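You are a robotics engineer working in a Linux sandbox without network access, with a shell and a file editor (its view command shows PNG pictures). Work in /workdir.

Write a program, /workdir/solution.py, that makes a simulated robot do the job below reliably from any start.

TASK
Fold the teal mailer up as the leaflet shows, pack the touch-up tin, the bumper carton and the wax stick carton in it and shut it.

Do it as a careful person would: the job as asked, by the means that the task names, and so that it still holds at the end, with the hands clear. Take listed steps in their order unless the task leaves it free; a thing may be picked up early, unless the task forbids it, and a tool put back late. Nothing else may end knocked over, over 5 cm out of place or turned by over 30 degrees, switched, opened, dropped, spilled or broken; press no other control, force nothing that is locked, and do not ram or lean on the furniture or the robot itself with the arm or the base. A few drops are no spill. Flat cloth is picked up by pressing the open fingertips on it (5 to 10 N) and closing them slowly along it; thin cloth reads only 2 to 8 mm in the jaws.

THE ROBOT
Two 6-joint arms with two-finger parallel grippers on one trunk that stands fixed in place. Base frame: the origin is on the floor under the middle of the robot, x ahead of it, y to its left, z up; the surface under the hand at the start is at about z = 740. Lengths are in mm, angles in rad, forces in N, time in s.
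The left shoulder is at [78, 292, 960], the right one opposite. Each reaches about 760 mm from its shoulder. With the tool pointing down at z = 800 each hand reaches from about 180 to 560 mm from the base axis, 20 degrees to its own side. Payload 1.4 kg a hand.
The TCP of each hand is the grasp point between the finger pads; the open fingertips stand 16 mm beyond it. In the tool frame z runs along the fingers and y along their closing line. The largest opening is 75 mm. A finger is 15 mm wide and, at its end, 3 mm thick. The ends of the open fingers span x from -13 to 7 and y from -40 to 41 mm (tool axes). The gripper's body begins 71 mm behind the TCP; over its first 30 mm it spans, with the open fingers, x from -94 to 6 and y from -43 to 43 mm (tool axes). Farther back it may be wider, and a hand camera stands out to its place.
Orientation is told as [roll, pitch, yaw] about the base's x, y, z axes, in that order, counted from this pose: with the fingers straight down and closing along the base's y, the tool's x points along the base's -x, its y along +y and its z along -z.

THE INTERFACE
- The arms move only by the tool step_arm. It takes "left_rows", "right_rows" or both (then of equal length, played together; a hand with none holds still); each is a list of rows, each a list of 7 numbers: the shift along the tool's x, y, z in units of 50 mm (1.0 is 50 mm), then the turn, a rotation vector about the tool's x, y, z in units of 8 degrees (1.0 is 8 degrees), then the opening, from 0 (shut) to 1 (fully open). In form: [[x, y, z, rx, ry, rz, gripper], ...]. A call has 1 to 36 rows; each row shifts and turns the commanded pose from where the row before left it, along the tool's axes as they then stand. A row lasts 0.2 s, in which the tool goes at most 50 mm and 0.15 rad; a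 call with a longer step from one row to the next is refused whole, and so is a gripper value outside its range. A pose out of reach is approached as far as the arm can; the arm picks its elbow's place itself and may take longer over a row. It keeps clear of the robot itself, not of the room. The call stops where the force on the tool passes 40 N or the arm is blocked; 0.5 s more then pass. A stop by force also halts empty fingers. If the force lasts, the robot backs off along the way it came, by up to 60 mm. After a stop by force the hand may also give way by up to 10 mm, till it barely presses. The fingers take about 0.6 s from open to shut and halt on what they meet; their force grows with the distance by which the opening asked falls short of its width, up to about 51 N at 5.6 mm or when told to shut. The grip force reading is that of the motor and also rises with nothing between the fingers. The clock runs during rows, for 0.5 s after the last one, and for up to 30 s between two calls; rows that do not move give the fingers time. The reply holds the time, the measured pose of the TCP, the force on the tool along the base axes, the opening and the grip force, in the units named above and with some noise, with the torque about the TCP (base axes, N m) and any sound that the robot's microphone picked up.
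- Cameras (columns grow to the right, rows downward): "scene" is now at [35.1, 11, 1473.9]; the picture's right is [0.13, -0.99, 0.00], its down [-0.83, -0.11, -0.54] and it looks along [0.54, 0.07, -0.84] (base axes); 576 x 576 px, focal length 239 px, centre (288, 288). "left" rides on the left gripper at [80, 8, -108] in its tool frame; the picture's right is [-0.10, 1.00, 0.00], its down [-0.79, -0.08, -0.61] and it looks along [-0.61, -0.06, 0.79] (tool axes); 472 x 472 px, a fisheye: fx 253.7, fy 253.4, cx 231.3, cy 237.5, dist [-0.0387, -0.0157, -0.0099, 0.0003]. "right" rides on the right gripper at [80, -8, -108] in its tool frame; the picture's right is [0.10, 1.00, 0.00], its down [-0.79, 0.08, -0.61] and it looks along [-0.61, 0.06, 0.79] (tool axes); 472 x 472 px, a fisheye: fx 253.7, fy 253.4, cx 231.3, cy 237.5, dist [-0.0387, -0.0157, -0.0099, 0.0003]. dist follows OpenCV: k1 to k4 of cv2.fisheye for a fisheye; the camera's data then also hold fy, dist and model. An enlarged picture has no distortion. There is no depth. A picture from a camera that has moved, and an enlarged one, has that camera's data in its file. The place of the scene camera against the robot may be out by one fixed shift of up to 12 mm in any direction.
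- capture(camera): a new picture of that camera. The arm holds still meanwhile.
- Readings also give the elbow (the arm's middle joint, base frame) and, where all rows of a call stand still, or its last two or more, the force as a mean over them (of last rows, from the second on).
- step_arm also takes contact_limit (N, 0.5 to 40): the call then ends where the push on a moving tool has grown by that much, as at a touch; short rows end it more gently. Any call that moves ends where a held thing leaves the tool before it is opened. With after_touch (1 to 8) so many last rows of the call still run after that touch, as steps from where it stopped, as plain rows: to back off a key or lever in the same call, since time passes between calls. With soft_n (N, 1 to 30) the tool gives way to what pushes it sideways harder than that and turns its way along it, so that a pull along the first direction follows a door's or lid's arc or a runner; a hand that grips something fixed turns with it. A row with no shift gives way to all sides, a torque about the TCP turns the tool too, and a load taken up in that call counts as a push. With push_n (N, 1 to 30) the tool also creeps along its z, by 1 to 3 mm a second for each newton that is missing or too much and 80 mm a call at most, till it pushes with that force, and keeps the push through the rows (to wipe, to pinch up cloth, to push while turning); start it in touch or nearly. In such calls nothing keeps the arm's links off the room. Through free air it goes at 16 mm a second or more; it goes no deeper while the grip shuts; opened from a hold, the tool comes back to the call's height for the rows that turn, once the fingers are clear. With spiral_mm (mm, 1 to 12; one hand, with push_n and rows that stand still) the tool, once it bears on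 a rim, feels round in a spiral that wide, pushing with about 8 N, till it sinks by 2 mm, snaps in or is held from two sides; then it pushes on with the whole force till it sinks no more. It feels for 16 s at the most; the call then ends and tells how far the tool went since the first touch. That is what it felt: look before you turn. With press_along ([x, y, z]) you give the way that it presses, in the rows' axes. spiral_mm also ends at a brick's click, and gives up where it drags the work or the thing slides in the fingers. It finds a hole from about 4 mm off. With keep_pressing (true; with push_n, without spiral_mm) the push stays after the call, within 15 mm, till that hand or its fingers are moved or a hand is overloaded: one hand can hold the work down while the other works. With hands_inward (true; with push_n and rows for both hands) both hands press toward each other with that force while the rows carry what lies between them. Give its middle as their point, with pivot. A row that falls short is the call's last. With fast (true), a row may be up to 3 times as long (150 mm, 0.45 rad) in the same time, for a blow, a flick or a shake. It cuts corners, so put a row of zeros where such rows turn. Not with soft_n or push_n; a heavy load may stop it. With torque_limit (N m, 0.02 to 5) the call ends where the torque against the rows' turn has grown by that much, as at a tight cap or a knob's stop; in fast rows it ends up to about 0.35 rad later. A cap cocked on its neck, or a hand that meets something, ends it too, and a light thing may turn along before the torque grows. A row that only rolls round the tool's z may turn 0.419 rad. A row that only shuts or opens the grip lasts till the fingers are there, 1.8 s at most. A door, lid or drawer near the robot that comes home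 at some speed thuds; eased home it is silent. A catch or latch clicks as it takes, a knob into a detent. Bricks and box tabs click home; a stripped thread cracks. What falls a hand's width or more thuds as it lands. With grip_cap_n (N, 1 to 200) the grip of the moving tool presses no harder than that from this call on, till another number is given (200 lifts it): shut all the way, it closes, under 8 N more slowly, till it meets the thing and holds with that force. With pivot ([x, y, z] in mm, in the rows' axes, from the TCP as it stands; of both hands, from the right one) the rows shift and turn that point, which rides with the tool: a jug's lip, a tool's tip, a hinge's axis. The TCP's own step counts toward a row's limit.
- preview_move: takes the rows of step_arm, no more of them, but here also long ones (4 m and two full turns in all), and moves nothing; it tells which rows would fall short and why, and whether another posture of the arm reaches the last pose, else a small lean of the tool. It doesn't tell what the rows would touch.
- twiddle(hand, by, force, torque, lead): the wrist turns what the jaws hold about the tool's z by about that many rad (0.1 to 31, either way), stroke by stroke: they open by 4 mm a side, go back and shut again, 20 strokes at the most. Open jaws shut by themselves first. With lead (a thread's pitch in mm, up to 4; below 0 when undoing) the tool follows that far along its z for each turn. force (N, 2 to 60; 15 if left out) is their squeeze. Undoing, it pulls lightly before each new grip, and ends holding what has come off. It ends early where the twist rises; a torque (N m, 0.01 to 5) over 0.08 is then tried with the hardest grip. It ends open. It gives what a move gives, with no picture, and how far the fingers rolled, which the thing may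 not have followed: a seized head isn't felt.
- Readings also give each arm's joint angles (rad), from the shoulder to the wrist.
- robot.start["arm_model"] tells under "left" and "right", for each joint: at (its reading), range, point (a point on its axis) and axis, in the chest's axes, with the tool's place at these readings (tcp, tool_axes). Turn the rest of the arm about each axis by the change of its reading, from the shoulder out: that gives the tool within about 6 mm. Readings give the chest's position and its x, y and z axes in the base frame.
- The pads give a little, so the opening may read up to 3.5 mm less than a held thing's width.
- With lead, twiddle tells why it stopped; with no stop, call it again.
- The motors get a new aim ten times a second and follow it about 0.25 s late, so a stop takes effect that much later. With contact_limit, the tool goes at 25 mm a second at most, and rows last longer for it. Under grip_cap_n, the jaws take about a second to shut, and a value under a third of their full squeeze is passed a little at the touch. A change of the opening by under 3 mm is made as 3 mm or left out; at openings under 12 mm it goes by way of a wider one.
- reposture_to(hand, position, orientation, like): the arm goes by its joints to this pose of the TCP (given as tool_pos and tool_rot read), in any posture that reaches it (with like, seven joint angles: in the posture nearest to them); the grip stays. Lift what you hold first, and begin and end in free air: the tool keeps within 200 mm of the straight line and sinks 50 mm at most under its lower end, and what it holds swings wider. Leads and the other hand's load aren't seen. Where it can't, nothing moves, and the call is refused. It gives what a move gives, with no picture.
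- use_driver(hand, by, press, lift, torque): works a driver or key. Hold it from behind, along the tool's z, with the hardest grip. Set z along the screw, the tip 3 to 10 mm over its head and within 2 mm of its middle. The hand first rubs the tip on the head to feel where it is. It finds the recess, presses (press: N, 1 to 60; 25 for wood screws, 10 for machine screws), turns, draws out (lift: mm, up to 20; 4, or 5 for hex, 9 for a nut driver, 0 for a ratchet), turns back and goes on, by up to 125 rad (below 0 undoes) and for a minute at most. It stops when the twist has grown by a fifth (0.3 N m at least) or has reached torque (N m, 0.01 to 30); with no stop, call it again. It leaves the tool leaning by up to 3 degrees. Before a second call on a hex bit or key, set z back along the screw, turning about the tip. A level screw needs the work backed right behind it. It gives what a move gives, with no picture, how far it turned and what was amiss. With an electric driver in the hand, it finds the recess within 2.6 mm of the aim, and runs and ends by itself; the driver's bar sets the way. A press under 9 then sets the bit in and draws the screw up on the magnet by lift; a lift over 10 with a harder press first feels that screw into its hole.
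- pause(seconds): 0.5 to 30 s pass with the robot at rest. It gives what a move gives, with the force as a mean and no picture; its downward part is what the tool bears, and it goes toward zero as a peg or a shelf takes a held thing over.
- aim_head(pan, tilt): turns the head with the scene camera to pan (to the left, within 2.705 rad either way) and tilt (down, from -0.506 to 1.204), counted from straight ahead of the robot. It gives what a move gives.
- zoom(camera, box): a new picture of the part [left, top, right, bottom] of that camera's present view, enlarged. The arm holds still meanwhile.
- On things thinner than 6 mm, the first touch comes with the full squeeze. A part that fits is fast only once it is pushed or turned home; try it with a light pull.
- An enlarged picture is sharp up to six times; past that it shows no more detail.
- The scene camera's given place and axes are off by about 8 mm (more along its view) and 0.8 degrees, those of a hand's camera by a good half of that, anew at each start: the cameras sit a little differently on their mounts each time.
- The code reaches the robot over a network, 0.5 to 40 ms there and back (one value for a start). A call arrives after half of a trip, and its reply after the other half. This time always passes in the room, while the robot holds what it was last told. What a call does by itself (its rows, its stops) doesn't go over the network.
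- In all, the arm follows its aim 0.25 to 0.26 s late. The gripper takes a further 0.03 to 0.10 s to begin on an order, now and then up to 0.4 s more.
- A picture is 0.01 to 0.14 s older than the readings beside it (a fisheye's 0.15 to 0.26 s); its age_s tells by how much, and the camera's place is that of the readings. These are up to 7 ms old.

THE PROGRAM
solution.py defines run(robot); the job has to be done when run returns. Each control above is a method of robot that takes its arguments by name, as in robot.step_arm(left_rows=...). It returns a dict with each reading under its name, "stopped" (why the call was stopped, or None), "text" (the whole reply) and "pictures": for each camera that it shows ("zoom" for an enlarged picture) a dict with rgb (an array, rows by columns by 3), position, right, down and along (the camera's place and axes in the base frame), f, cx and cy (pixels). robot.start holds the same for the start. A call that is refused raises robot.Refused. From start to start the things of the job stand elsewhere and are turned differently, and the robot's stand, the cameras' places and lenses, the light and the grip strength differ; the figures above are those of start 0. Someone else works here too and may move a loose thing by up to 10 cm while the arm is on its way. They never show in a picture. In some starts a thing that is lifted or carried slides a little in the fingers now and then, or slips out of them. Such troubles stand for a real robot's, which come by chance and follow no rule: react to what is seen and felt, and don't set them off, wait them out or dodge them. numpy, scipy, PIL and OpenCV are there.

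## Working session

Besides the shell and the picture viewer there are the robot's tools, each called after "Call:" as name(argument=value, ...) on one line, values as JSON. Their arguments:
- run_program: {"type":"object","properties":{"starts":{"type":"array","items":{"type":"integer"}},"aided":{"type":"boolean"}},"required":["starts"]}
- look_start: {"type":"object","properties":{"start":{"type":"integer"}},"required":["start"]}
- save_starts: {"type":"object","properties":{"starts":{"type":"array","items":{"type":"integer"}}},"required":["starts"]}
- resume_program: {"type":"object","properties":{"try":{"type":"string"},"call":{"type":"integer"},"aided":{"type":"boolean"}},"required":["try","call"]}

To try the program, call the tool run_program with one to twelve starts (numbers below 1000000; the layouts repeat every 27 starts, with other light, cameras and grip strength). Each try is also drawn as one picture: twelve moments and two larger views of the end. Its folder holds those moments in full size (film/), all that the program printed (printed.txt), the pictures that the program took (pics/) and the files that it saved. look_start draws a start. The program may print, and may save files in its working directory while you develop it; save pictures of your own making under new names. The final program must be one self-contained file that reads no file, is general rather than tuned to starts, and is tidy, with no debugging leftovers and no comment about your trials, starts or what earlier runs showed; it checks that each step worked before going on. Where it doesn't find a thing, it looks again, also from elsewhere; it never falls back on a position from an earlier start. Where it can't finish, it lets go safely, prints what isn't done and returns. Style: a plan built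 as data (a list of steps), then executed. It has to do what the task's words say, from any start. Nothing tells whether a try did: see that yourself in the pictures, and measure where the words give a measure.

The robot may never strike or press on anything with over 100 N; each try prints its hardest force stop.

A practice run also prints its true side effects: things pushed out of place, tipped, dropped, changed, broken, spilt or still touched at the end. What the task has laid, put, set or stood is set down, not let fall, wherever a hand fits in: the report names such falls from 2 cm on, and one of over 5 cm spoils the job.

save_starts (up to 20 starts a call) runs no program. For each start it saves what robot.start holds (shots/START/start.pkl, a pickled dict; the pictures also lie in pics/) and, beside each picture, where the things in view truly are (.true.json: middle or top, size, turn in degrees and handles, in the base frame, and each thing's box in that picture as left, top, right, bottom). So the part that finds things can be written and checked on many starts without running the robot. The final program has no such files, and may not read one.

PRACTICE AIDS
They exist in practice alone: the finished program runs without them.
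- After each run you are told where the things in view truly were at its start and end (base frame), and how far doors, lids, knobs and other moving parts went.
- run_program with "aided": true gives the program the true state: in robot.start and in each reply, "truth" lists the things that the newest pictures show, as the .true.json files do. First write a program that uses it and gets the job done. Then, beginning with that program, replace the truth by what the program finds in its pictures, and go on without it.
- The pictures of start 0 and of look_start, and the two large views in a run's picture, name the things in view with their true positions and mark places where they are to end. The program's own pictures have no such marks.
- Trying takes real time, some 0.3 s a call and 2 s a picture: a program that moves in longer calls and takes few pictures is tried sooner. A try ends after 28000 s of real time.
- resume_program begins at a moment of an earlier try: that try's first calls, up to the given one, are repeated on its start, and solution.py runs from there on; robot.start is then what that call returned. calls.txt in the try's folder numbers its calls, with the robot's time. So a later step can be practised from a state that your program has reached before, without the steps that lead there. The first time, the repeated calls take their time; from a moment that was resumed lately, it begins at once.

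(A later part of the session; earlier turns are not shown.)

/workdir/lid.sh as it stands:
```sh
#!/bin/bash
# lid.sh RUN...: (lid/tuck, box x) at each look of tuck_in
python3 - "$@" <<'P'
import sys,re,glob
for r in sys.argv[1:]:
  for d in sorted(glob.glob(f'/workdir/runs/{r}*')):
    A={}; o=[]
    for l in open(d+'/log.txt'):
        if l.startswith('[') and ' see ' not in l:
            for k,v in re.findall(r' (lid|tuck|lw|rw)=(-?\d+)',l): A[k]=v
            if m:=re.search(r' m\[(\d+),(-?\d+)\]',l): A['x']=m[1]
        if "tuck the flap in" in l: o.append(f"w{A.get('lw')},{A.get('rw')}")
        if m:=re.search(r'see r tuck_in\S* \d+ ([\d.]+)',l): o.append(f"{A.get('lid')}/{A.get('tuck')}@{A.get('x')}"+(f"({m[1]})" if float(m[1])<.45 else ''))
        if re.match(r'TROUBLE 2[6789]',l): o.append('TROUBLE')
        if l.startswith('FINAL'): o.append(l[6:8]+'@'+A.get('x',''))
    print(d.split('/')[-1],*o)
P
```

```bash
cd /workdir && cat src/7_plan.py src/4_robot.py
```

```text
# ---- The plan ----

Step = namedtuple('Step', 'stage name hold work done')


def bent(least, *creases):
    return lambda bot: all(bot.angles[name] >= least for name in creases)


def pressed(wall):
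    """A wall that has been pressed hard enough stands nearly upright, and the table has bent its ears back."""
    return lambda bot: bot.angles[wall] >= 60 and bot.angles[f'right {wall} ear'] < -30


def edge_up(hand, panel, least):
    return lambda bot: edge_height(bot, hand, panel) >= least


def latched(hand):
    return lambda bot: hand in bot.latched


def packed(name):
    return lambda bot: name in bot.packed


def at_site(bot):
    return close(bot.mailer, bot.site, 25, 8)


def either(*checks):
    return lambda bot: any(check(bot) for check in checks)


def side_steps(hand, hold):
    stage = f'{hand} side'
    return [Step(stage, f'lift the {hand} side off the table', hold, (lift_edge, hand, 'inner', 15, 49, 24),
                 either(edge_up(hand, 'inner', 13), bent(15, f'{hand} outer'))),
            Step(stage, f'push the {hand} wing out of the way', hold, (flatten_wing, hand),
                 lambda bot: bot.angle(hand, 'wing') < 10),
            Step(stage, f'roll the {hand} side wall and latch it', hold, (roll_side, hand), latched(hand))]


ON_WING = Anchor('left', (105, 186), aim(270, 15, 90), 50)
ON_BASE = Anchor('left', (60, 0), aim(0, 27, 134), 0)
ON_FRONT = Anchor('left', (10, -72), aim(0, 24, 158), 0, force=20, approach=110)
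ON_SIDE = Anchor('left', (210, 0), aim(270), 50)
ON_SIDE_HARD = Anchor('left', (174, 2), aim(0, 35, 180), 70, force=26, approach=110)
BETWEEN_WALLS = {hand: Anchor(hand, (50, 0), aim(0, 26, 180), 30, spread=OPEN) for hand in HANDS}
IN_BOX = {hand: Anchor(hand, (u, -18), aim(0, 17, 172), 0, approach=110) for hand, u in (('left', 55), ('right', 60))}
ON_TUCK = {hand: LidHold(hand) for hand in HANDS}
LIFT_LEFT, *ROLL_LEFT = side_steps('left', IN_BOX['right'])

PLAN = [
    Step('blank', 'find the mailer and the things', None, (locate,), lambda bot: bot.near_limit is not None),
    Step('blank', 'lay the blank square', None, (square_up,), lambda bot: bot.site is not None and at_site(bot)),
    Step('blank', 'lift a wing off the table', ON_WING, (lift_edge, 'right', 'wing', 20, 50),
         edge_up('right', 'wing', 19)),
    Step('blank', 'raise the back wall', ON_BASE, (raise_back, 'right'), bent(35, 'back')),
    Step('walls', 'slide the blank forward', None, (make_space,), at_site),
    Step('walls', 'raise the front wall', ON_FRONT, (raise_front, 'right'), bent(15, 'front')),
    Step('walls', 'crease the back wall', ON_SIDE, (crease_back, 'right'), pressed('back')),
    Step('walls', 'lean the lid back', ON_SIDE, (push_wing, 'right', 25, {'back': 72, 'wing': 20}),
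         lambda bot: bot.angles['back'] < 88),
    Step('walls', 'crease the front wall', ON_SIDE_HARD, (crease_front, 'right'), pressed('front')),
    *[Step('left side', f'fold the {hand} {ear} in', BETWEEN_WALLS[OTHER[hand]], (fold_flap, hand, ear),
           bent(70, f'{hand} {ear}')) for hand in ('right', 'left') for ear in ('back ear', 'front ear')],
    LIFT_LEFT,
    *[Step('left side', f'stand the {wall} wall upright', IN_BOX['right'], (straighten, 'left', wall), bent(84, wall))
      for wall in ('back', 'front')],
    *ROLL_LEFT,
    *side_steps('right', IN_BOX['left']),
    Step('packing', 'find the things', None, (locate,), lambda bot: len(bot.items) + len(bot.packed) == len(SIZES)),
    *[Step('packing', f'pack the {name}', None, (pack, name), packed(name)) for name in BERTHS],
    *[Step('lid', f'fold the {hand} wing in', ON_TUCK[OTHER[hand]], (fold_flap, hand, 'wing'), bent(75, f'{hand} wing'))
      for hand in HANDS],
    Step('lid', 'bend the tuck flap', ON_TUCK['left'], (bend_tuck, 'left'), bent(60, 'tuck')),
    Step('lid', 'tuck the flap in', None, (tuck_in, 'right'), tucked_in),
    Step('lid', 'press the lid shut', None, (press_home, 'right'), bent(85, 'lid')),
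]
TRIES = 4


def perform(bot, step):
    if step.hold is not bot.hold:
        change_hold(bot, step.hold)
    work, *arguments = step.work
    work(bot, *arguments)
    if not step.done(bot):
        raise Trouble('it does not look right')


def withdraw(bot, hand):
    """Opens a pinch, and draws a hand that is low back along its fingers."""
    arm = bot.arms[hand]
    tip = inv(DESK) @ arm.now @ pose(p=TIP)
    at, R = tip[:3, 3] * mirror(hand), mirror(hand)[:, None] * tip[:3, :3] * (1, SIDE[hand], 1)
    if arm.gap > .5 and not (bot.carried and bot.carried.hand == hand):
        bot.go(hand, Way(at, R, arm.gap + 16 if arm.gap < 30 else OPEN), frame=DESK, settle=3, grip_cap_n=200)
    if at[2] < 260:
        bot.go(hand, Way(at - 40 * R[:, 2], R, step=8), Way(at - 110 * R[:, 2], R, step=15), frame=DESK)


def let_go(bot):
    """Frees both hands, the holding one last, and sets what is carried back where it came from."""
    holder, bot.hold = bot.hold and bot.hold.hand, None
    for hand in sorted(HANDS, key=lambda h: h == holder):
        for _ in range(2):
            with contextlib.suppress(Trouble, bot.robot.Refused):
                withdraw(bot, hand)
                break
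    if bot.carried:
        hand, _, frame, lean = bot.carried
        with contextlib.suppress(Trouble, bot.robot.Refused):
            bot.go(hand, item_way(130, lean), frame=frame)
            set_down(bot, frame)
            withdraw(bot, hand)
    for hand in HANDS:
        with contextlib.suppress(Trouble, bot.robot.Refused):
            bot.go(hand, ASIDE, frame=DESK)
        with contextlib.suppress(bot.robot.Refused):
            bot.reposture(hand, ASIDE, DESK)


def recover(bot):
    """Lets go, looks at everything afresh and restores the room to work in."""
    let_go(bot)
    locate(bot, disturbed=bot.site is not None)
    if bot.site is not None and not lies_flat(bot):
        if not bot.latched:
            clear(bot, [WORK_ZONE])
        if bot.angles['front'] < 70:
            slide_to(bot, bot.site)
        elif bot.angles['lid'] < 15:
            carry_back(bot)
    change_hold(bot, None)
    if bot.angles['tuck'] > 15 or bot.angles['lid'] > 15 and len(bot.latched) == 2:
        look_at_lid(bot, 'right')


def execute(bot, plan):
    """Works through the plan and gives the steps that are left undone.

    After trouble it goes back to the beginning of that stage, and passes over the steps whose checks still hold.
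    """
    index, reached, failures, troubled = 0, -1, Counter(), False
    while index < len(plan):
        step = plan[index]
        try:
            if troubled:
                recover(bot)
                index, troubled = next(i for i, other in enumerate(plan) if other.stage == step.stage), False
                continue
            if index > reached or not step.done(bot):
                reached = max(reached, index)
                perform(bot, step)
            index += 1
        except (Trouble, bot.robot.Refused) as trouble:
            print(f'Trouble in the step "{step.name}": {trouble}.')
            failures[step.name] += 1
            troubled = True
            if failures[step.name] == TRIES:
                return plan[index:]
    return []


def run(robot):
    bot = Bot(robot)
    try:
        undone = execute(bot, PLAN)
    finally:
        let_go(bot)
    print('Not done: ' + '; '.join(step.name for step in undone) + '.' if undone else 'The mailer is packed and shut.')
# ---- The arms ----

TIP = vec(2, 0, 16)  # the end of the shut fingers, in the tool's frame
OPEN = 75
FINGERTIP = vec(5.3, 39, 14.6)  # the corner of an open finger that the hand's camera sees, and its outlines in pixels
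FINGERTIP_OUTLINES = {-1: [(-19, 27), (-2.2, 1.3), (0, 0), (2.4, 1.5), (6.7, 17), (7.2, 40)],
                      1: [(0, 40), (-2.9, 8), (-2.3, 1.5), (0, 0), (2.3, 1.3), (22, 28.5)]}


class Chain:
    """The kinematics of an arm, with errors of its joints' readings (`bias`) and of its place (`shift`)."""

    def __init__(self, model, chest):
        self.joints = [i for i, (low, high) in enumerate(model['range']) if high > low]
        self.zero, self.limits, points, axes = (np.array(model[key])[self.joints]
                                                for key in ('at', 'range', 'point', 'axis'))
        self.points, self.axes = points + chest, axes / norm(axes, axis=1)[:, None]
        self.tool = pose(from_axes(model['tool_axes']), np.add(model['tcp'], chest))
        self.bias, self.shift = np.zeros(6), np.zeros(3)

    def span(self, below, above):
        """The readings between which the joints stay so many degrees from their stops, as read and in truth."""
        low, high = self.limits.T
        return low + below * DEG - np.minimum(self.bias, 0), high - above * DEG - np.maximum(self.bias, 0)

    def forward(self, q):
        """The tool's pose, its Jacobian and a point on each joint's axis."""
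        X, axes, points = pose(p=self.shift), [], []
        for axis, point, angle in zip(self.axes, self.points, q + self.bias - self.zero):
            axes.append(X[:3, :3] @ axis)
            points.append(apply(X, point))
            R = rotation(axis * angle)
            X = X @ pose(R, point - R @ point)
        X, axes, points = X @ self.tool, np.array(axes), np.array(points)
        return X, np.vstack([np.cross(axes, X[:3, 3] - points).T, axes.T]), points

    def inverse(self, goal, q, tip=(0, 0, 0), limited=True):
        """Joint angles for a pose and the error left. Out of reach, `tip` keeps its place and the tool leans."""
        low, high = self.span(vec(3, 3, 27, 3, 3, 3), 3) if limited else (q - 9, q + 9)
        q, weights = np.clip(q, low, high), vec(1, 1, 1, 40, 40, 40)
        for _ in range(60):
            X, J, _ = self.forward(q)
            error = np.r_[apply(goal, tip) - apply(X, tip), rotvec_of(goal @ inv(X))]
            J = np.vstack([J[:3] - skew(X[:3, :3] @ tip) @ J[3:], J[3:]]) * weights[:, None]
            for _ in range(4):
                step = np.linalg.solve(J.T @ J + np.eye(6), J.T @ (weights * error))
                stuck = (q <= low) & (step < 0) | (q >= high) & (step > 0)
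                if not stuck.any():
                    break
                J[:, stuck] = 0
            q = np.clip(q + step * min(1, .3 / (np.abs(step).max() + 1e-12)), low, high)
            if np.abs(step).max() < 1e-4:
                break
        return q, norm(np.r_[error[:3], error[3:] / DEG])


def hand_parts(hand, gap):
    """The gripper as convex bodies in the tool's frame."""
    side = -SIDE[hand]
    sections = [cuboid(xs, (gap / 2, gap / 2 + thickness), (z,)) for xs, thickness, z in
                (((-2, 5), 3, 16), ((-32, 6), 10, -28), ((-62, 6), 24, -57), ((-82, 6), 24, -57), ((-82, 6), 24, -71))]
    fingers = [np.vstack(sections[k:k + 2]) * (1, sign, 1) for sign in (1, -1) for k in (0, 1, 3)]
    body = [cuboid((-88, 5), (-43, 43), (-68, -88)), cylinder((-43.5, 0, -88), (-43.5, 0, -190), 29)]
    camera = [cylinder((-20, 0, -132), (85, 8 * side, -118), 6, 4),
              cuboid((-12, 12), (-12, 12), (-24, 0)) @ turn('y', -37.7).T + (80, 8 * side, -108)]
    return fingers + body, camera + [cuboid((-94, -65), (-13, 13), (-85, -112))]


class Way:
    """A waypoint of the right hand; the left hand takes its mirror image.

    The tool's point `tip` goes to `at`, by `step` in a row at most. There the tool has the orientation `R` and the
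    opening `gap` (None: as before) and exerts `force`, and the card's `creases` should have the given angles.
    """

    def __init__(self, at, R, gap=None, force=(0, 0, 0), tip=TIP, creases=None, step=25):
        self.at, self.R, self.gap, self.force, self.tip = vec(*at), R, gap, vec(*force), vec(*tip)
        self.creases, self.step = creases or {}, step

    def moved(self, shift, step=25):
        return Way(self.at + shift, self.R, self.gap, tip=self.tip, step=step)

    def of(self, hand):
        """The pose of the tip, the tip in the tool's frame and the force, for this hand."""
        across, tool = mirror(hand), vec(1, SIDE[hand], 1)
        return pose(across[:, None] * self.R * tool, self.at * across), self.tip * tool, self.force * across


class Arm:
    """One arm. Its soft joints are sent ahead of their goal by what friction, weight and the wanted force take."""

    STIFFNESS = vec(80, 80, 80, 12, 10, 10) * 1000  # N mm per rad

    def __init__(self, hand, start):
        self.hand, side = hand, -SIDE[hand]
        self.motors, self.chain = (Chain(start['arm_model'][hand], start['chest position']) for _ in range(2))
        camera_axes = (-.097 * side, .995, 0), (-.787, -.077 * side, -.612), (-.609, -.06 * side, .791)
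        self.mount = pose(from_axes(camera_axes), (80, 8 * side, -108))
        self.calibrated = False
        self.read(start)
        self.home = self.goal = self.q
        self.sent, self.opening, self.tip = self.now, self.gap, TIP
        self.lead, self.load = np.zeros(6), np.zeros(3)

    @property
    def now(self):
        return self.chain.forward(self.q)[0]

    @property
    def wanted(self):
        return self.chain.forward(self.goal)[0]

    def read(self, reply):
        R = Rotation.from_euler('xyz', reply[f'{self.hand}_tool_rot']).as_matrix() @ DOWNWARD
        rough = np.array(reply[f'{self.hand}_joint angles'])[self.motors.joints]
        self.q = self.motors.inverse(pose(R, reply[f'{self.hand}_tool_pos']), rough, limited=False)[0]
        self.gap = reply[f'{self.hand}_finger_gap']
        self.force, self.torque = vec(*reply[f'{self.hand}_wrist_force']), 1000 * vec(*reply[f'{self.hand}_torque'])

    def off_centre(self):
        """How far from the middle between the fingers the force on them acts, in the right hand's terms."""
        return np.cross(self.force, self.torque) @ self.now[:3, 1] * SIDE[self.hand] / (self.force @ self.force + 1)

    def lag(self):
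        """How far each joint trails its command when it turns down and when it turns up."""
        X, J, points = self.chain.forward(self.goal)
        torque = np.zeros(6)
        for centre, mass, n in ((apply(X, (-35, 0, -110)), 1, 6), (points[3], .6, 3), (points[2], .9, 2)):
            torque[:n] += mass * 9.81e-3 * np.sum(np.cross(centre - points, (0, 0, -1)) * J[3:].T, 1)[:n]
        friction = vec(8.2, 6.7, 9.4, 13.6, 14.7, 14.3) + vec(0, 2.6, 2.3, 7.7, 15.8, 0) * np.abs(torque)
        sag = vec(0, .6, .3, 3.5, 11.4, 0) * torque
        return (-friction - sag) / 1000, (friction - sag) / 1000

    def command(self):
        """The pose and the opening to send for the present goal."""
        X, J, _ = self.chain.forward(self.goal)
        torque = J.T @ np.r_[self.load, np.cross(X[:3, :3] @ self.tip, self.load)]
        q = np.clip(self.goal + self.lead + torque / self.STIFFNESS, *self.chain.span(.6, .6))
        return self.motors.forward(q)[0], self.opening

    def follow(self, X):
        """Takes a pose as the new goal and gives its command."""
        before, self.goal = self.goal, self.chain.inverse(X, self.goal, self.tip)[0]
< truncated lines 317-339 >
...X, (-43.5, 0, -185)), J[3:, 3], J[3:, 4]
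        out = yaw_axis * np.sign((wrist - points[3]) @ yaw_axis)
        return seen, unseen + [cylinder(wrist + 32 * out, wrist + 92 * out, 36) + 6 * X[:3, 2],
                               cylinder(wrist - 45 * out, wrist + 45 * out, 25),
                               cylinder(points[3] - 33 * pitch_axis, points[3] + 33 * pitch_axis, 33),
                               cylinder(points[2], points[3], 30), cylinder(points[1], points[2], 35)]

    def parts_at(self, way, frame):
        """The corners of the forearm and hand at a waypoint; None if that is out of reach or too near the stand."""
        X, tip, _ = way.of(self.hand)
        q, error = self.chain.inverse(frame @ X @ pose(p=-tip), self.home, tip)
        corners = np.vstack(sum(self.parts(q, OPEN), [])[:-1])
        return corners if error < 1 and not ((corners[:, 0] < 197) & (corners[:, 2] < 920)).any() else None

    def calibrate(self, picture):
        """Corrects the camera's place on the hand by where it shows the open fingertips."""
        view, side = View(picture, self.mount), -SIDE[self.hand]
        shade = np.log(cv2.GaussianBlur(view.rgb[..., 1].astype(np.float32), (0, 0), .6) + 10)
        tips, pixels, clearness = np.array([FINGERTIP * (1, sign, 1) for sign in (-1, 1)]), [], []
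        for sign, pixel in zip((-1, 1), view.pixels(tips)):
            points, normals = [], []
            for a, b in itertools.pairwise(np.array(FINGERTIP_OUTLINES[sign * side]) * (side, 1)):
                count = int(min(norm(b - a) / 2 + 3, 10))
                points += [a + (b - a) * (i + .5) / count for i in range(count)]
                normals += [(b - a)[::-1] * (side, -side) / norm(b - a)] * count
            for span, step in ((20, 1), (1, .1)):
                trials = pixel + np.array(list(itertools.product(np.arange(-span, span + .01, step), repeat=2)))
                edge = trials[:, None] + points
                rise = view.sample(shade, edge + normals) - view.sample(shade, edge - normals)
                score = np.clip(rise, -.2, .9).mean(1)
                pixel = trials[score.argmax()]
            pixels.append(pixel)
            clearness.append(score.max())
        fit = least_squares(lambda shift: (view.pixels(tips - shift) - pixels).ravel(), np.zeros(3))
        if min(clearness) > .25 and np.abs(fit.fun).max() < 1.5:
            self.mount, self.calibrated = pose(p=fit.x) @ self.mount, True


# ---- The robot and what it knows ----

class Bot:
    """Moves and looks. A Kalman filter holds the errors of the mailer's place (3) and of each arm (6 + 3)."""

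    def __init__(self, robot):
        self.robot = robot
        self.arms = {hand: Arm(hand, robot.start) for hand in HANDS}
        for hand, arm in self.arms.items():
            arm.calibrate(robot.start['pictures'][hand])
        self.head_error = np.eye(4)
        self.errors = np.zeros(21)
        self.covariance = np.diag(np.r_[1, 1, .01, np.tile(np.r_[vec(.7, 1, 1, 3, 3, 4) * DEG, 6, 4, 3], 2)] ** 2)
        self.mailer, self.angles = None, dict.fromkeys(CREASES, 0.)
        self.site = None  # where the mailer is to lie
        self.near_limit = self.far_limit = None  # the table is known to be free between these distances
        self.items, self.packed, self.latched = {}, set(), set()
        self.hold = self.carried = None
        self.clicks = 0

    def where(self, hand):
        """The hand's tip in the mailer's frame, in the right hand's terms."""
        arm = self.arms[hand]
        return apply(inv(self.mailer) @ arm.now, arm.tip) * mirror(hand)

    def miss(self, hand, frame=None):
        """How far the hand's tip is from its goal, in the right hand's terms."""
        arm, frame = self.arms[hand], self.mailer if frame is None else frame
        return (apply(arm.now, arm.tip) - apply(arm.wanted, arm.tip)) @ frame[:3, :3] * mirror(hand)

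    def angle(self, hand, crease):
        return self.angles[crease if crease in PANELS else f'{hand} {crease}']

    def shape(self, hand, panel, **creases):
        """The pose of a panel in the right hand's terms, with some creases at other angles than now."""
        name, = sided(hand, {panel: None})
        flip = pose(np.diag(mirror(hand)))
        return flip @ fold({**self.angles, **sided(hand, creases)})[name] @ flip

    def take(self, reply):
        self.clicks += str(reply.get('heard')).count('click')
        for arm in self.arms.values():
            arm.read(reply)

    def wait(self, seconds):
        self.take(self.robot.pause(seconds=seconds))

    def go(self, hand, *ways, **how):
        """Moves one hand, or 'both' alike, through waypoints."""
        self.move({h: ways for h in HANDS if hand in (h, 'both')}, **how)

    def move(self, paths, frame=None, settle=1, trim=0, **options):
        """Moves the hands through their waypoints in step, rests for `settle` rows and trims up to `trim` times."""
        frame, commands = self.mailer if frame is None else frame, {hand: [] for hand in paths}
        for ways in zip(*paths.values()):
            legs, rows = [], 1
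            for hand, way in zip(paths, ways):
                arm = self.arms[hand]
                X, arm.tip, force = way.of(hand)
                start, end = arm.wanted @ pose(p=arm.tip), frame @ X
                rows = max(rows, math.ceil(norm(end[:3, 3] - start[:3, 3]) / way.step - .01),
                           math.ceil(norm(rotvec_of(inv(start) @ end)) / DEG / 6 - .01))
                legs.append((arm, start, end, arm.opening if way.gap is None else way.gap, frame[:3, :3] @ force))
                self.angles.update(sided(hand, way.creases))
            for arm, start, end, gap, force in legs:
                openings, loads = sweep(arm.opening, gap, rows), sweep(arm.load, force, rows)
                for t, opening, load in zip(sweep(0, 1, rows), openings, loads):
                    arm.opening, arm.load = opening, load
                    commands[arm.hand].append(arm.follow(blend(start, end, t) @ pose(p=-arm.tip)))
        self.send({hand: rows + rows[-1:] * settle for hand, rows in commands.items()}, **options)
        for _ in range(trim):
            if astray := [hand for hand in paths if norm(self.miss(hand, frame)) > 1]:
                self.send({hand: [self.arms[hand].trim()] * 2 for hand in astray})

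    def send(self, commands, **options):
        """Plays equally long lists of commanded poses and openings, as rows that the robot accepts."""
        done, count = 0, len(next(iter(commands.values())))
        while done < count:
            rows, sent, numbers = {h: [] for h in commands}, {h: [self.arms[h].sent] for h in commands}, []
            while done < count and len(numbers) < 36:
                moves = {hand: inv(sent[hand][-1]) @ commands[hand][done][0] for hand in commands}
                parts = math.ceil(max(max(norm(X[:3, 3]) / 49, norm(rotvec_of(X)) / .148, .1) for X in moves.values()))
                for hand, X in moves.items():
                    shift, twist = X[:3, 3] / parts, rotvec_of(X) / parts
                    sent[hand].append(sent[hand][-1] @ pose(rotation(twist), shift))
                    opening = np.clip(commands[hand][done][1] / OPEN, 0, 1)
                    rows[hand].append(np.r_[shift / 50, twist / (8 * DEG), opening].tolist())
                numbers.append(done)
                done += parts == 1
            reply = self.robot.step_arm(**{f'{hand}_rows': x for hand, x in rows.items()}, **options)
            self.take(reply)
            stop, fell_short, options = reply['stopped'] or '', self.note_sent(reply, sent), {}
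            if 'left the tool' in stop:  # card that springs from the fingers ends a call too, and slackens both arms
                done = min(numbers[int(re.search(r'row (\d+)', stop)[1]) - 1] + 1, count - 1)
                commands = {hand: commands.get(hand) or [arm.command()] * count for hand, arm in self.arms.items()}
            elif stop or fell_short:
                for hand in HANDS if stop else commands:
                    self.arms[hand].halt()
                raise Trouble('a hand was held up')

    def note_sent(self, reply, sent):
        """Keeps track of the pose that each arm was last told; true if a row fell short."""
        reports = {hand: re.search(r'row (\d+):.*?short by ([\d.]+) mm and ([\d.]+) rad',
                                   reply.get(f'{hand} hand out of reach, approached as far as the arm can', ''))
                   for hand in sent}
        last = min(int(report[1]) if report else len(sent[hand]) - 1 for hand, report in reports.items())
        for hand, report in reports.items():
            arm, (before, after) = self.arms[hand], sent[hand][last - 1:last + 1]
            if report and int(report[1]) == last:
                shift, twist = norm(after[:3, 3] - before[:3, 3]), norm(rotvec_of(inv(before) @ after)) + 1e-9
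                missing = float(report[2]) / shift if shift > 100 * twist else float(report[3]) / twist
                after = blend(before, after, max(1 - missing, 0))
            arm.sent = after
        if reply['stopped']:
            for arm in self.arms.values():
                arm.sent = arm.motors.forward(arm.q)[0]
        return any(reports.values())

    def reposture(self, hand, way, frame):
        """Sends an arm to a waypoint by its joints; whatever stopped it before, its command is then known again."""
        arm = self.arms[hand]
        X, arm.tip, arm.load = way.of(hand)
        arm.goal = arm.chain.inverse(frame @ X @ pose(p=-arm.tip), arm.home, arm.tip)[0]
        arm.lead = np.mean(arm.lag(), 0)
        sent, like = arm.command()[0], np.zeros(7)
        like[arm.motors.joints] = arm.goal
        orientation = Rotation.from_matrix(sent[:3, :3] @ DOWNWARD).as_euler('xyz')
        self.take(self.robot.reposture_to(hand=hand, position=sent[:3, 3].tolist(), orientation=orientation.tolist(),
                                          like=like.tolist()))
        arm.sent = sent

    def view(self, hand):
        """A new picture from a hand's camera."""
        arm, picture = self.arms[hand], self.robot.capture(camera=hand)['pictures'][hand]
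        if not arm.calibrated and arm.gap > OPEN - 1:
            arm.calibrate(picture)
        return View(picture, arm.now @ arm.mount, sum(self.arms[OTHER[hand]].parts(), []), arm.parts()[0])

    def head_view(self, centre, half_width):
        """A new enlarged picture from the head, of so many pixels to either side of a point."""
        whole = self.robot.capture(camera='scene')['pictures']['scene']
        u, v = View(whole, self.head_error @ camera_pose(whole)).pixels(centre)
        box = np.clip([u - half_width, v - half_width, u + half_width, v + half_width], 0, len(whole['rgb']))
        picture = self.robot.zoom(camera='scene', box=box.tolist())['pictures']['zoom']
        parts = [part for arm in self.arms.values() for part in sum(arm.parts(), [])]
        return View(picture, self.head_error @ camera_pose(picture), parts)

    def align_head(self, view):
        """Corrects the head camera's pose by where it shows the mailer."""
        spread = np.diag(np.repeat([12, DEG], 3) ** 2)
        fit = refine(view, inv(view.pose) @ self.mailer, spread, self.angles, self.slack())
        if agreement(fit) > .45:
            corrected = self.mailer @ inv(fit.pose)
            self.head_error, view.pose = corrected @ inv(view.pose) @ self.head_error, corrected

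    def slack(self):
        return {name: .5 if abs(angle) < 1 else 1 if name in self.fast() else 3 for name, angle in self.angles.items()}

    def fast(self):
        """The creases that latched side walls hold fast, with their angles."""
        held = {'outer': 90, 'top': 81, 'inner': 99, 'front ear': 90, 'back ear': 90, 'front': 89.5, 'back': 89}
        return {name: angle for hand in self.latched for name, angle in sided(hand, held).items()}

    def doubt(self, distance, angle):
        self.covariance[:3, :3] += np.diag(vec(distance, distance, angle * DEG) ** 2)

    def place(self, mailer):
        """Takes a rough pose for the mailer and forgets the last one."""
        self.mailer, self.covariance[:3], self.covariance[:, :3] = mailer, 0, 0
        self.doubt(15, 2)

    def look(self, hand, loose=(), moved=1.5, enough=.6):
        """Looks at the mailer with a hand's camera, and searches round it if it is not as expected."""
        if not self.observe(hand, self.view(hand), loose, moved, enough=enough):
            view, expected = self.view(hand), self.mailer
            found = search(view, self.angles, expected, 130, 30)
            seen = self.observe(hand, view, loose, 2 * moved, found, .75 * enough)
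            if not (seen and close(self.mailer, expected, 25, 8)):
                raise Trouble('the mailer is not as expected')

    def observe(self, hand, view, loose=(), moved=1.5, start=None, enough=.45):
        """Corrects the mailer's place, its creases and the arm's errors by a picture; false if they do not fit it.

        `loose` tells by how many degrees some creases may be off, and `moved` how far the mailer may have slid.
        """
        arm, slack = self.arms[hand], {**self.slack(), **sided(hand, dict(loose))}
        own = slice(3, 12) if hand == 'left' else slice(12, 21)
        self.doubt(moved, moved / 3)
        tool, J, _ = arm.chain.forward(arm.q)
        back = view.pose[:3, :3].T

        def twist_about(point):
            return np.block([[back, -back @ skew(view.pose[:3, 3] - point)], [0 * back, back]])

        H = np.zeros((6, 21))
        H[:, :3] = twist_about(self.mailer[:3, 3])[:, [0, 1, 5]]
        H[:, own] = -twist_about(tool[:3, 3]) @ np.c_[J, np.eye(6, 3)]
        backlash = twist_about(apply(tool, TIP)) * np.repeat([1.3, .4 * DEG], 3)
        spread = H @ self.covariance @ H.T + backlash @ backlash.T
        fit = best_fit(view, self.mailer, spread, self.angles, slack, start)
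        if agreement(fit) < enough:
            return False
        gain = self.covariance @ H.T @ inv(spread)
        change = gain @ fit.twist
        self.covariance -= gain @ (spread - fit.covariance) @ gain.T
        self.errors += change
        self.mailer = flat(*(self.mailer[:2, 3] + change[:2]), yaw_of(self.mailer) + change[2] / DEG)
        for each, part in zip(self.arms.values(), change[3:].reshape(2, 9)):
            each.chain.bias, each.chain.shift = each.chain.bias + part[:6], each.chain.shift + part[6:]
        # Whatever the filter leaves unexplained is taken up by the shift, so that the tip is right where it is now.
        arm.chain.shift = self.errors[own][6:].copy()
        arm.chain.shift += apply(self.mailer @ inv(arm.mount @ fit.pose), arm.tip) - apply(arm.now, arm.tip)
        self.angles.update({name: fit.angles[name] for name in CREASES
                            if slack[name] > 1 and fit.spread[name] < .7 * slack[name]})
        return True
```

```bash
cd /workdir && ./lid.sh 138 137 136 132; ls runs/138_start98 | head -30; ls runs/138_start98/pics | tail -50 | tr '\n' ' '; awk '/^\[586\]/{on=1} on' runs/138_start98/log.txt | cut -c1-150 | grep -v 'tuck_in:26' | head -60
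```

```text
138_start100 w94,96 3/86@414 7/110@414 14/121@414 18/124@403 22/124@392 27/123@382 34/121@373 42/121@364 56/113@363(0.32) 67/106@366 TROUBLE ok@362
138_start101 w96,97 2/85@423 6/108@423 19/115@423 33/115@423 49/115@424(0.42) 65/106@432 ok@427
138_start102 w97,96 3/85@408 8/108@408 20/115@408 32/115@408 46/115@408 63/107@413 ok@406
138_start103 w94,97 3/84@424 9/110@424 18/115@424 30/115@424 42/115@424(0.44) 55/112@424 69/105@429 ok@423
138_start104 w93,93 2/87@405 8/110@405 16/119@405 27/119@401 36/117@396 47/115@394 62/106@398 ok@389
138_start105 w97,97 2/84@406 7/110@406 18/114@406 31/114@406 44/114@406 62/107@411 ok@406
138_start106 w96,96 3/85@410 8/110@410 19/114@410 32/114@411 44/114@411 63/107@417 ok@408
138_start95 w92,95 3/83@414 8/106@414 15/122@414 17/126@404 17/127@387 20/126@374 22/126@361 22/126@346 23/125@335 26/124@323 32/122@313 44/116@313 60/111@313 68/105@316 ok@310
138_start96 w97,94 2/88@408 5/113@408 17/114@408 29/114@408 44/114@408 58/111@411 69/105@417 ok@411
138_start97 w97,97 2/91@416 1/106@415 12/114@415 25/114@415 37/114@415 52/112@416(0.33) 67/106@420 ok@415
138_start98 w93,95 3/84@404 8/108@404 17/121@404 21/123@393 31/118@390 42/118@383 TROUBLE w93,95 20/88@387 24/112@387 44/115@387 TROUBLE w93,95 24/86@389 31/112@389 39/115@389 43/115@389 TROUBLE w93,95 25/93@390 31/112@390 42/115@390 45/115@390 47/115@390 72/104@390 72/103@390 TROUBLE ok@389
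138_start99 w95,94 3/88@400 6/114@400 14/118@400 21/119@394 31/117@394 44/115@393 61/110@395 68/105@398 ok@391
137_start86 w96,95 6/82@408 11/107@408(0.4) 16/124@407 26/120@400 36/119@393 50/115@393(0.44) 68/104@394 ok@387
136_start86 w94,95 4/83@403 10/109@403 10/120@403 18/121@403 18/126@387(0.37) 17/126@387(0.31) 26/126@384 27/121@368(0.42) 23/124@372 25/116@361 31/113@353 42/109@353(0.42) 39/112@356 37/116@356 51/113@359(0.33) 67/105@362 ok@354
132_start83 w92,96 2/87@414 5/110@414 16/114@414 29/114@414 41/114@414 56/111@416(0.41) 66/106@422 ok@416
132_start84 w99,98 2/82@408 8/108@409 10/114@409 22/114@409 34/114@409 53/112@410(0.34) 68/105@417 ok@411
132_start85 w97,97 3/81@401 10/109@401 23/115@401 37/115@403 51/114@408 69/104@416 ok@410
132_start86 w94,95 4/84@403 11/105@403(0.41) 8/122@401 14/122@396 17/127@380 16/122@370 15/115@366 18/113@365 23/112@363 28/113@363 36/114@362 44/114@362 54/110@363(0.36) 66/106@364 ok@357
132_start87 w92,96 3/85@398 8/110@399 20/115@399 33/115@399 47/115@401 66/106@408 ok@402
132_start88 w97,97 3/84@399 6/112@399 17/115@399 28/115@399 41/115@399 58/109@402 68/104@408 ok@401
132_start89 w97,96 2/83@422 8/105@422 10/114@422 23/114@422 36/114@422 48/114@425(0.38) 64/106@432 ok@426
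132_start90 TROUBLE w94,96 2/81@404 8/106@404 8/115@404 16/122@403 19/124@390 19/121@378 20/116@377 25/113@375 32/112@374 41/111@374 54/110@375 64/107@375 ok@369
132_start91 w98,95 3/85@408 8/110@408 19/114@408 32/114@408 45/114@408(0.44) 61/109@413(0.42) 68/105@419 ok@412
132_start92 w95,97 3/87@432 8/108@432 9/115@432 21/115@432 33/115@432 47/115@432 66/106@439 ok@431
132_start93 w93,96 2/86@410 7/110@414 10/115@414 17/119@411 22/122@400 24/121@391 24/115@389 29/112@389 35/110@389 42/111@389 54/109@390(0.31) 64/106@395 ok@390
132_start94 UN@424
0.ck
1.ck
10.ck
11.ck
12.ck
13.ck
14.ck
15.ck
16.ck
17.ck
18.ck
19.ck
2.ck
20.ck
21.ck
22.ck
23.ck
24.ck
25.ck
26.ck
27.ck
28.ck
29.ck
3.ck
4.ck
5.ck
6.ck
7.ck
8.ck
9.ck
728_right.json 728_right.png 731_right.json 731_right.png 732_right.json 732_right.png 734_left.json 734_left.png 736_left.json 736_left.png 742_right.json 742_right.png 748_right.json 748_right.png 754_right.json 754_right.png 759_right.json 759_right.png 764_right.json 764_right.png 769_right.json 769_right.png 774_right.json 774_right.png 780_right.json 780_right.png 792_right.json 792_right.png 793_right.json 793_right.png 803_scene.json 803_scene.png 804_zoom.json 804_zoom.png 806_left.json 806_left.png 807_right.json 807_right.png 808_left.json 808_left.png 809_right.json 809_right.png 811_right.json 811_right.png 812_right.json 812_right.png 823_right.json 823_right.png 824_right.json 824_right.png [586] see r tuck_in:13 121 0.66  [-1.  -2.9  0.8] lt:81/95 li:99/85 back:89/90 lw:92/105 lid:20/19 tuck:87/88
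[592] see r tuck_in:13 105 0.5  [ 3.6 -1.9 -1.2] lt:81/95 li:99/85 back:89/90 lw:92/109 lid:38/24 tuck:108/112
[597] see r tuck_in:13 123 0.92  [-4.1  4.5  0.9] lt:81/95 li:99/85 back:89/86 lw:92/112 lid:41/44 tuck:116/115
TROUBLE 28 the card does not give way
RECOVER
[602] withdraw:6 lw=122 tuck=73 | r [-14,369,119] e[3,1,0] g75
[603] withdraw:8 back=89 lw=109 lid=25 tuck=71 | r [40,310,194] e[0,0,1] g75
[604] withdraw:6 bum[385,10,753]0 lw=111 lid=24 m[389,18]-91 tou[387,72,754]18 wax[386,-47,752]180 | l [107,379,74] e[0,2,2] g75
[605] withdraw:8 bum[385,11,753]0 lw=93 m[389,19]-91 tou[386,74,754]19 wax[386,-46,752]-180 | l [195,380,138] e[1,-1,1] g75
[606] let_go:16  | l [430,210,209] e[0,0,-1] g75
[608] let_go:16  | r [431,208,209] e[1,-2,-1] g75
[610] survey:2  | l [430,210,209] e[0,0,-1] g75 | r [430,209,209] e[0,-1,-1] g75
[613] locate_mailer:12  | l [211,315,179] e[0,0,-1] g75 | r [188,315,181] e[-1,0,1] g75
[615] see l locate_mailer:17 170 0.84  [-4.6 -3.1 -0.1] lt:81/95 li:99/85 tuck:119/71
[615] see r locate_mailer:17 209 0.92  [-0.4 -1.7  0.2] lt:81/95 li:99/85 tuck:120/71
rescan lid:23>26/23 tuck:120>120/71
[617] see l locate_mailer:17 174 0.85  [-0.3  0.4  0.2] lt:81/95 li:99/85 tuck:121/71
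[617] see r locate_mailer:17 209 0.91  [-0.6 -0.3  0.2] lt:81/95 li:99/85 tuck:121/71
[618] change_hold:6  | l [233,-30,187] e[3,0,-3] g75 | r [233,-29,189] e[3,1,-1] g75
[619] look_at_lid:2  | r [174,-46,151] e[-1,-1,1] g50
rescan
[621] see r look_at_lid:6 278 0.74  [ 1.1 -0.  -1.1] lt:81/95 li:99/85 back:89/89 lid:24/23 tuck:72/71
recovered lt:81/95 li:99/85
== 28 tuck the flap in
[622] change_hold:6  | l [229,-29,190] e[-1,1,0] g75 | r [229,-26,189] e[-1,4,-1] g50
[623] take:2  | l [166,-9,127] e[-1,-1,0] g60
[624] see l take:3 153 0.71  [ 2.7  0.4 -0.7] lt:81/95 li:99/85
[625] take:4  | l [116,-10,86] e[-1,-2,-1] g60
[626] see l take:5 111 0.76  [ 0.2 -0.2 -0.3] lt:81/95 li:99/85
[628] take:6  | l [102,-7,78] e[0,1,-1] g60
[629] take:10 lw=103 wax[386,-46,753]-180 | l [97,-8,71] e[0,0,-3] g60 off17
[630] level:8 lw=104 wax[386,-46,752]-180 | l [97,-8,71] e[0,0,-3] g60 off-11
[631] straddle:3 tou[387,74,754]19 | r [-2,-33,210] e[-2,-1,1] g66 off-12
[632] see r straddle:4 120 0.84  [ 2.  -1.4  0.1] lt:81/95 li:99/85 back:89/89 lw:92/105 lid:23/23 tuck:71/71
[635] straddle:6  | r [0,-34,172] e[0,-2,-1] g60 off-12
[636] straddle:7 lw=106 tuck=77 | r [2,-32,167] e[2,0,-4] g57 off-9
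[637] straddle:8 tuck=86 | r [4,-27,160] e[4,4,-7] g57 off-15
[638] see r tuck_in:13 127 0.69  [-2.2 -2.4  0.6] lt:81/95 li:99/85 back:89/90 lw:92/106 lid:24/24 tuck:85/86
[644] see r tuck_in:13 124 0.65  [ 1.8  0.1 -0.7] lt:81/95 li:99/85 back:89/89 lw:92/110 lid:32/31 tuck:111/112
[649] see r tuck_in:13 140 1.01  [-0.5  2.8 -0.5] lt:81/95 li:99/85 back:89/87 lw:92/110 lid:37/39 tuck:115/115
[654] see r tuck_in:13 127 0.91  [-0.7  1.8  0.8] lt:81/95 li:99/85 back:89/86 lw:92/111 lid:41/43 tuck:116/115
TROUBLE 28 the card does not give way
RECOVER
[659] withdraw:6 lw=123 tuck=73 | r [-12,368,119] e[4,-2,0] g75
[660] withdraw:8 lid=44 | r [39,310,194] e[1,0,0] g75
[661] withdraw:6 back=89 bum[386,13,753]-1 lw=111 lid=23 m[390,22]-92 tou[388,75,754]17 wax[386,-44,752]180 | l [107,381,72] e[-2,1,1] g75
[662] withdraw:8 bum[385,14,753]0 lw=93 m[390,22]-91 tou[387,76,754]18 wax[386,-44,752]-180 | l [196,382,138] e[-1,-1,0] g75
[663] let_go:16  | l [429,210,209] e[-1,0,-1] g75
[665] let_go:16  | r [431,209,209] e[1,-1,-1] g75
[667] survey:2  | l [429,210,209] e[-1,0,-1] g75 | r [430,209,209] e[0,-1,-1] g75
[670] locate_mailer:12  | l [212,318,180] e[-2,1,0] g75 | r [185,316,179] e[-1,0,-1] g75
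[672] see l locate_mailer:17 169 0.81  [-6.7 -6.2  0.2] lt:81/95 li:99/85 tuck:108/73
[672] see r locate_mailer:17 212 0.92  [-1.5 -3.   0.3] lt:81/95 li:99/85 tuck:116/73
rescan lid:22>25/22 tuck:116>116/73
[674] see l locate_mailer:17 167 0.8  [-0.7  0.8  0.2] lt:81/95 li:99/85 tuck:117/73
[674] see r locate_mailer:17 209 0.89  [-1.  -0.8  0.1] lt:81/95 li:99/85 tuck:119/73
[675] change_hold:6  | l [233,-29,188] e[3,1,-2] g75 | r [234,-30,187] e[4,0,-3] g75
[676] look_at_lid:2  | r [175,-47,149] e[0,-2,-1] g50
rescan
[678] see r look_at_lid:6 274 0.72  [ 0.8  0.4 -0.7] lt:81/95 li:99/85 back:89/89 lid:22/22 tuck:73/73
```

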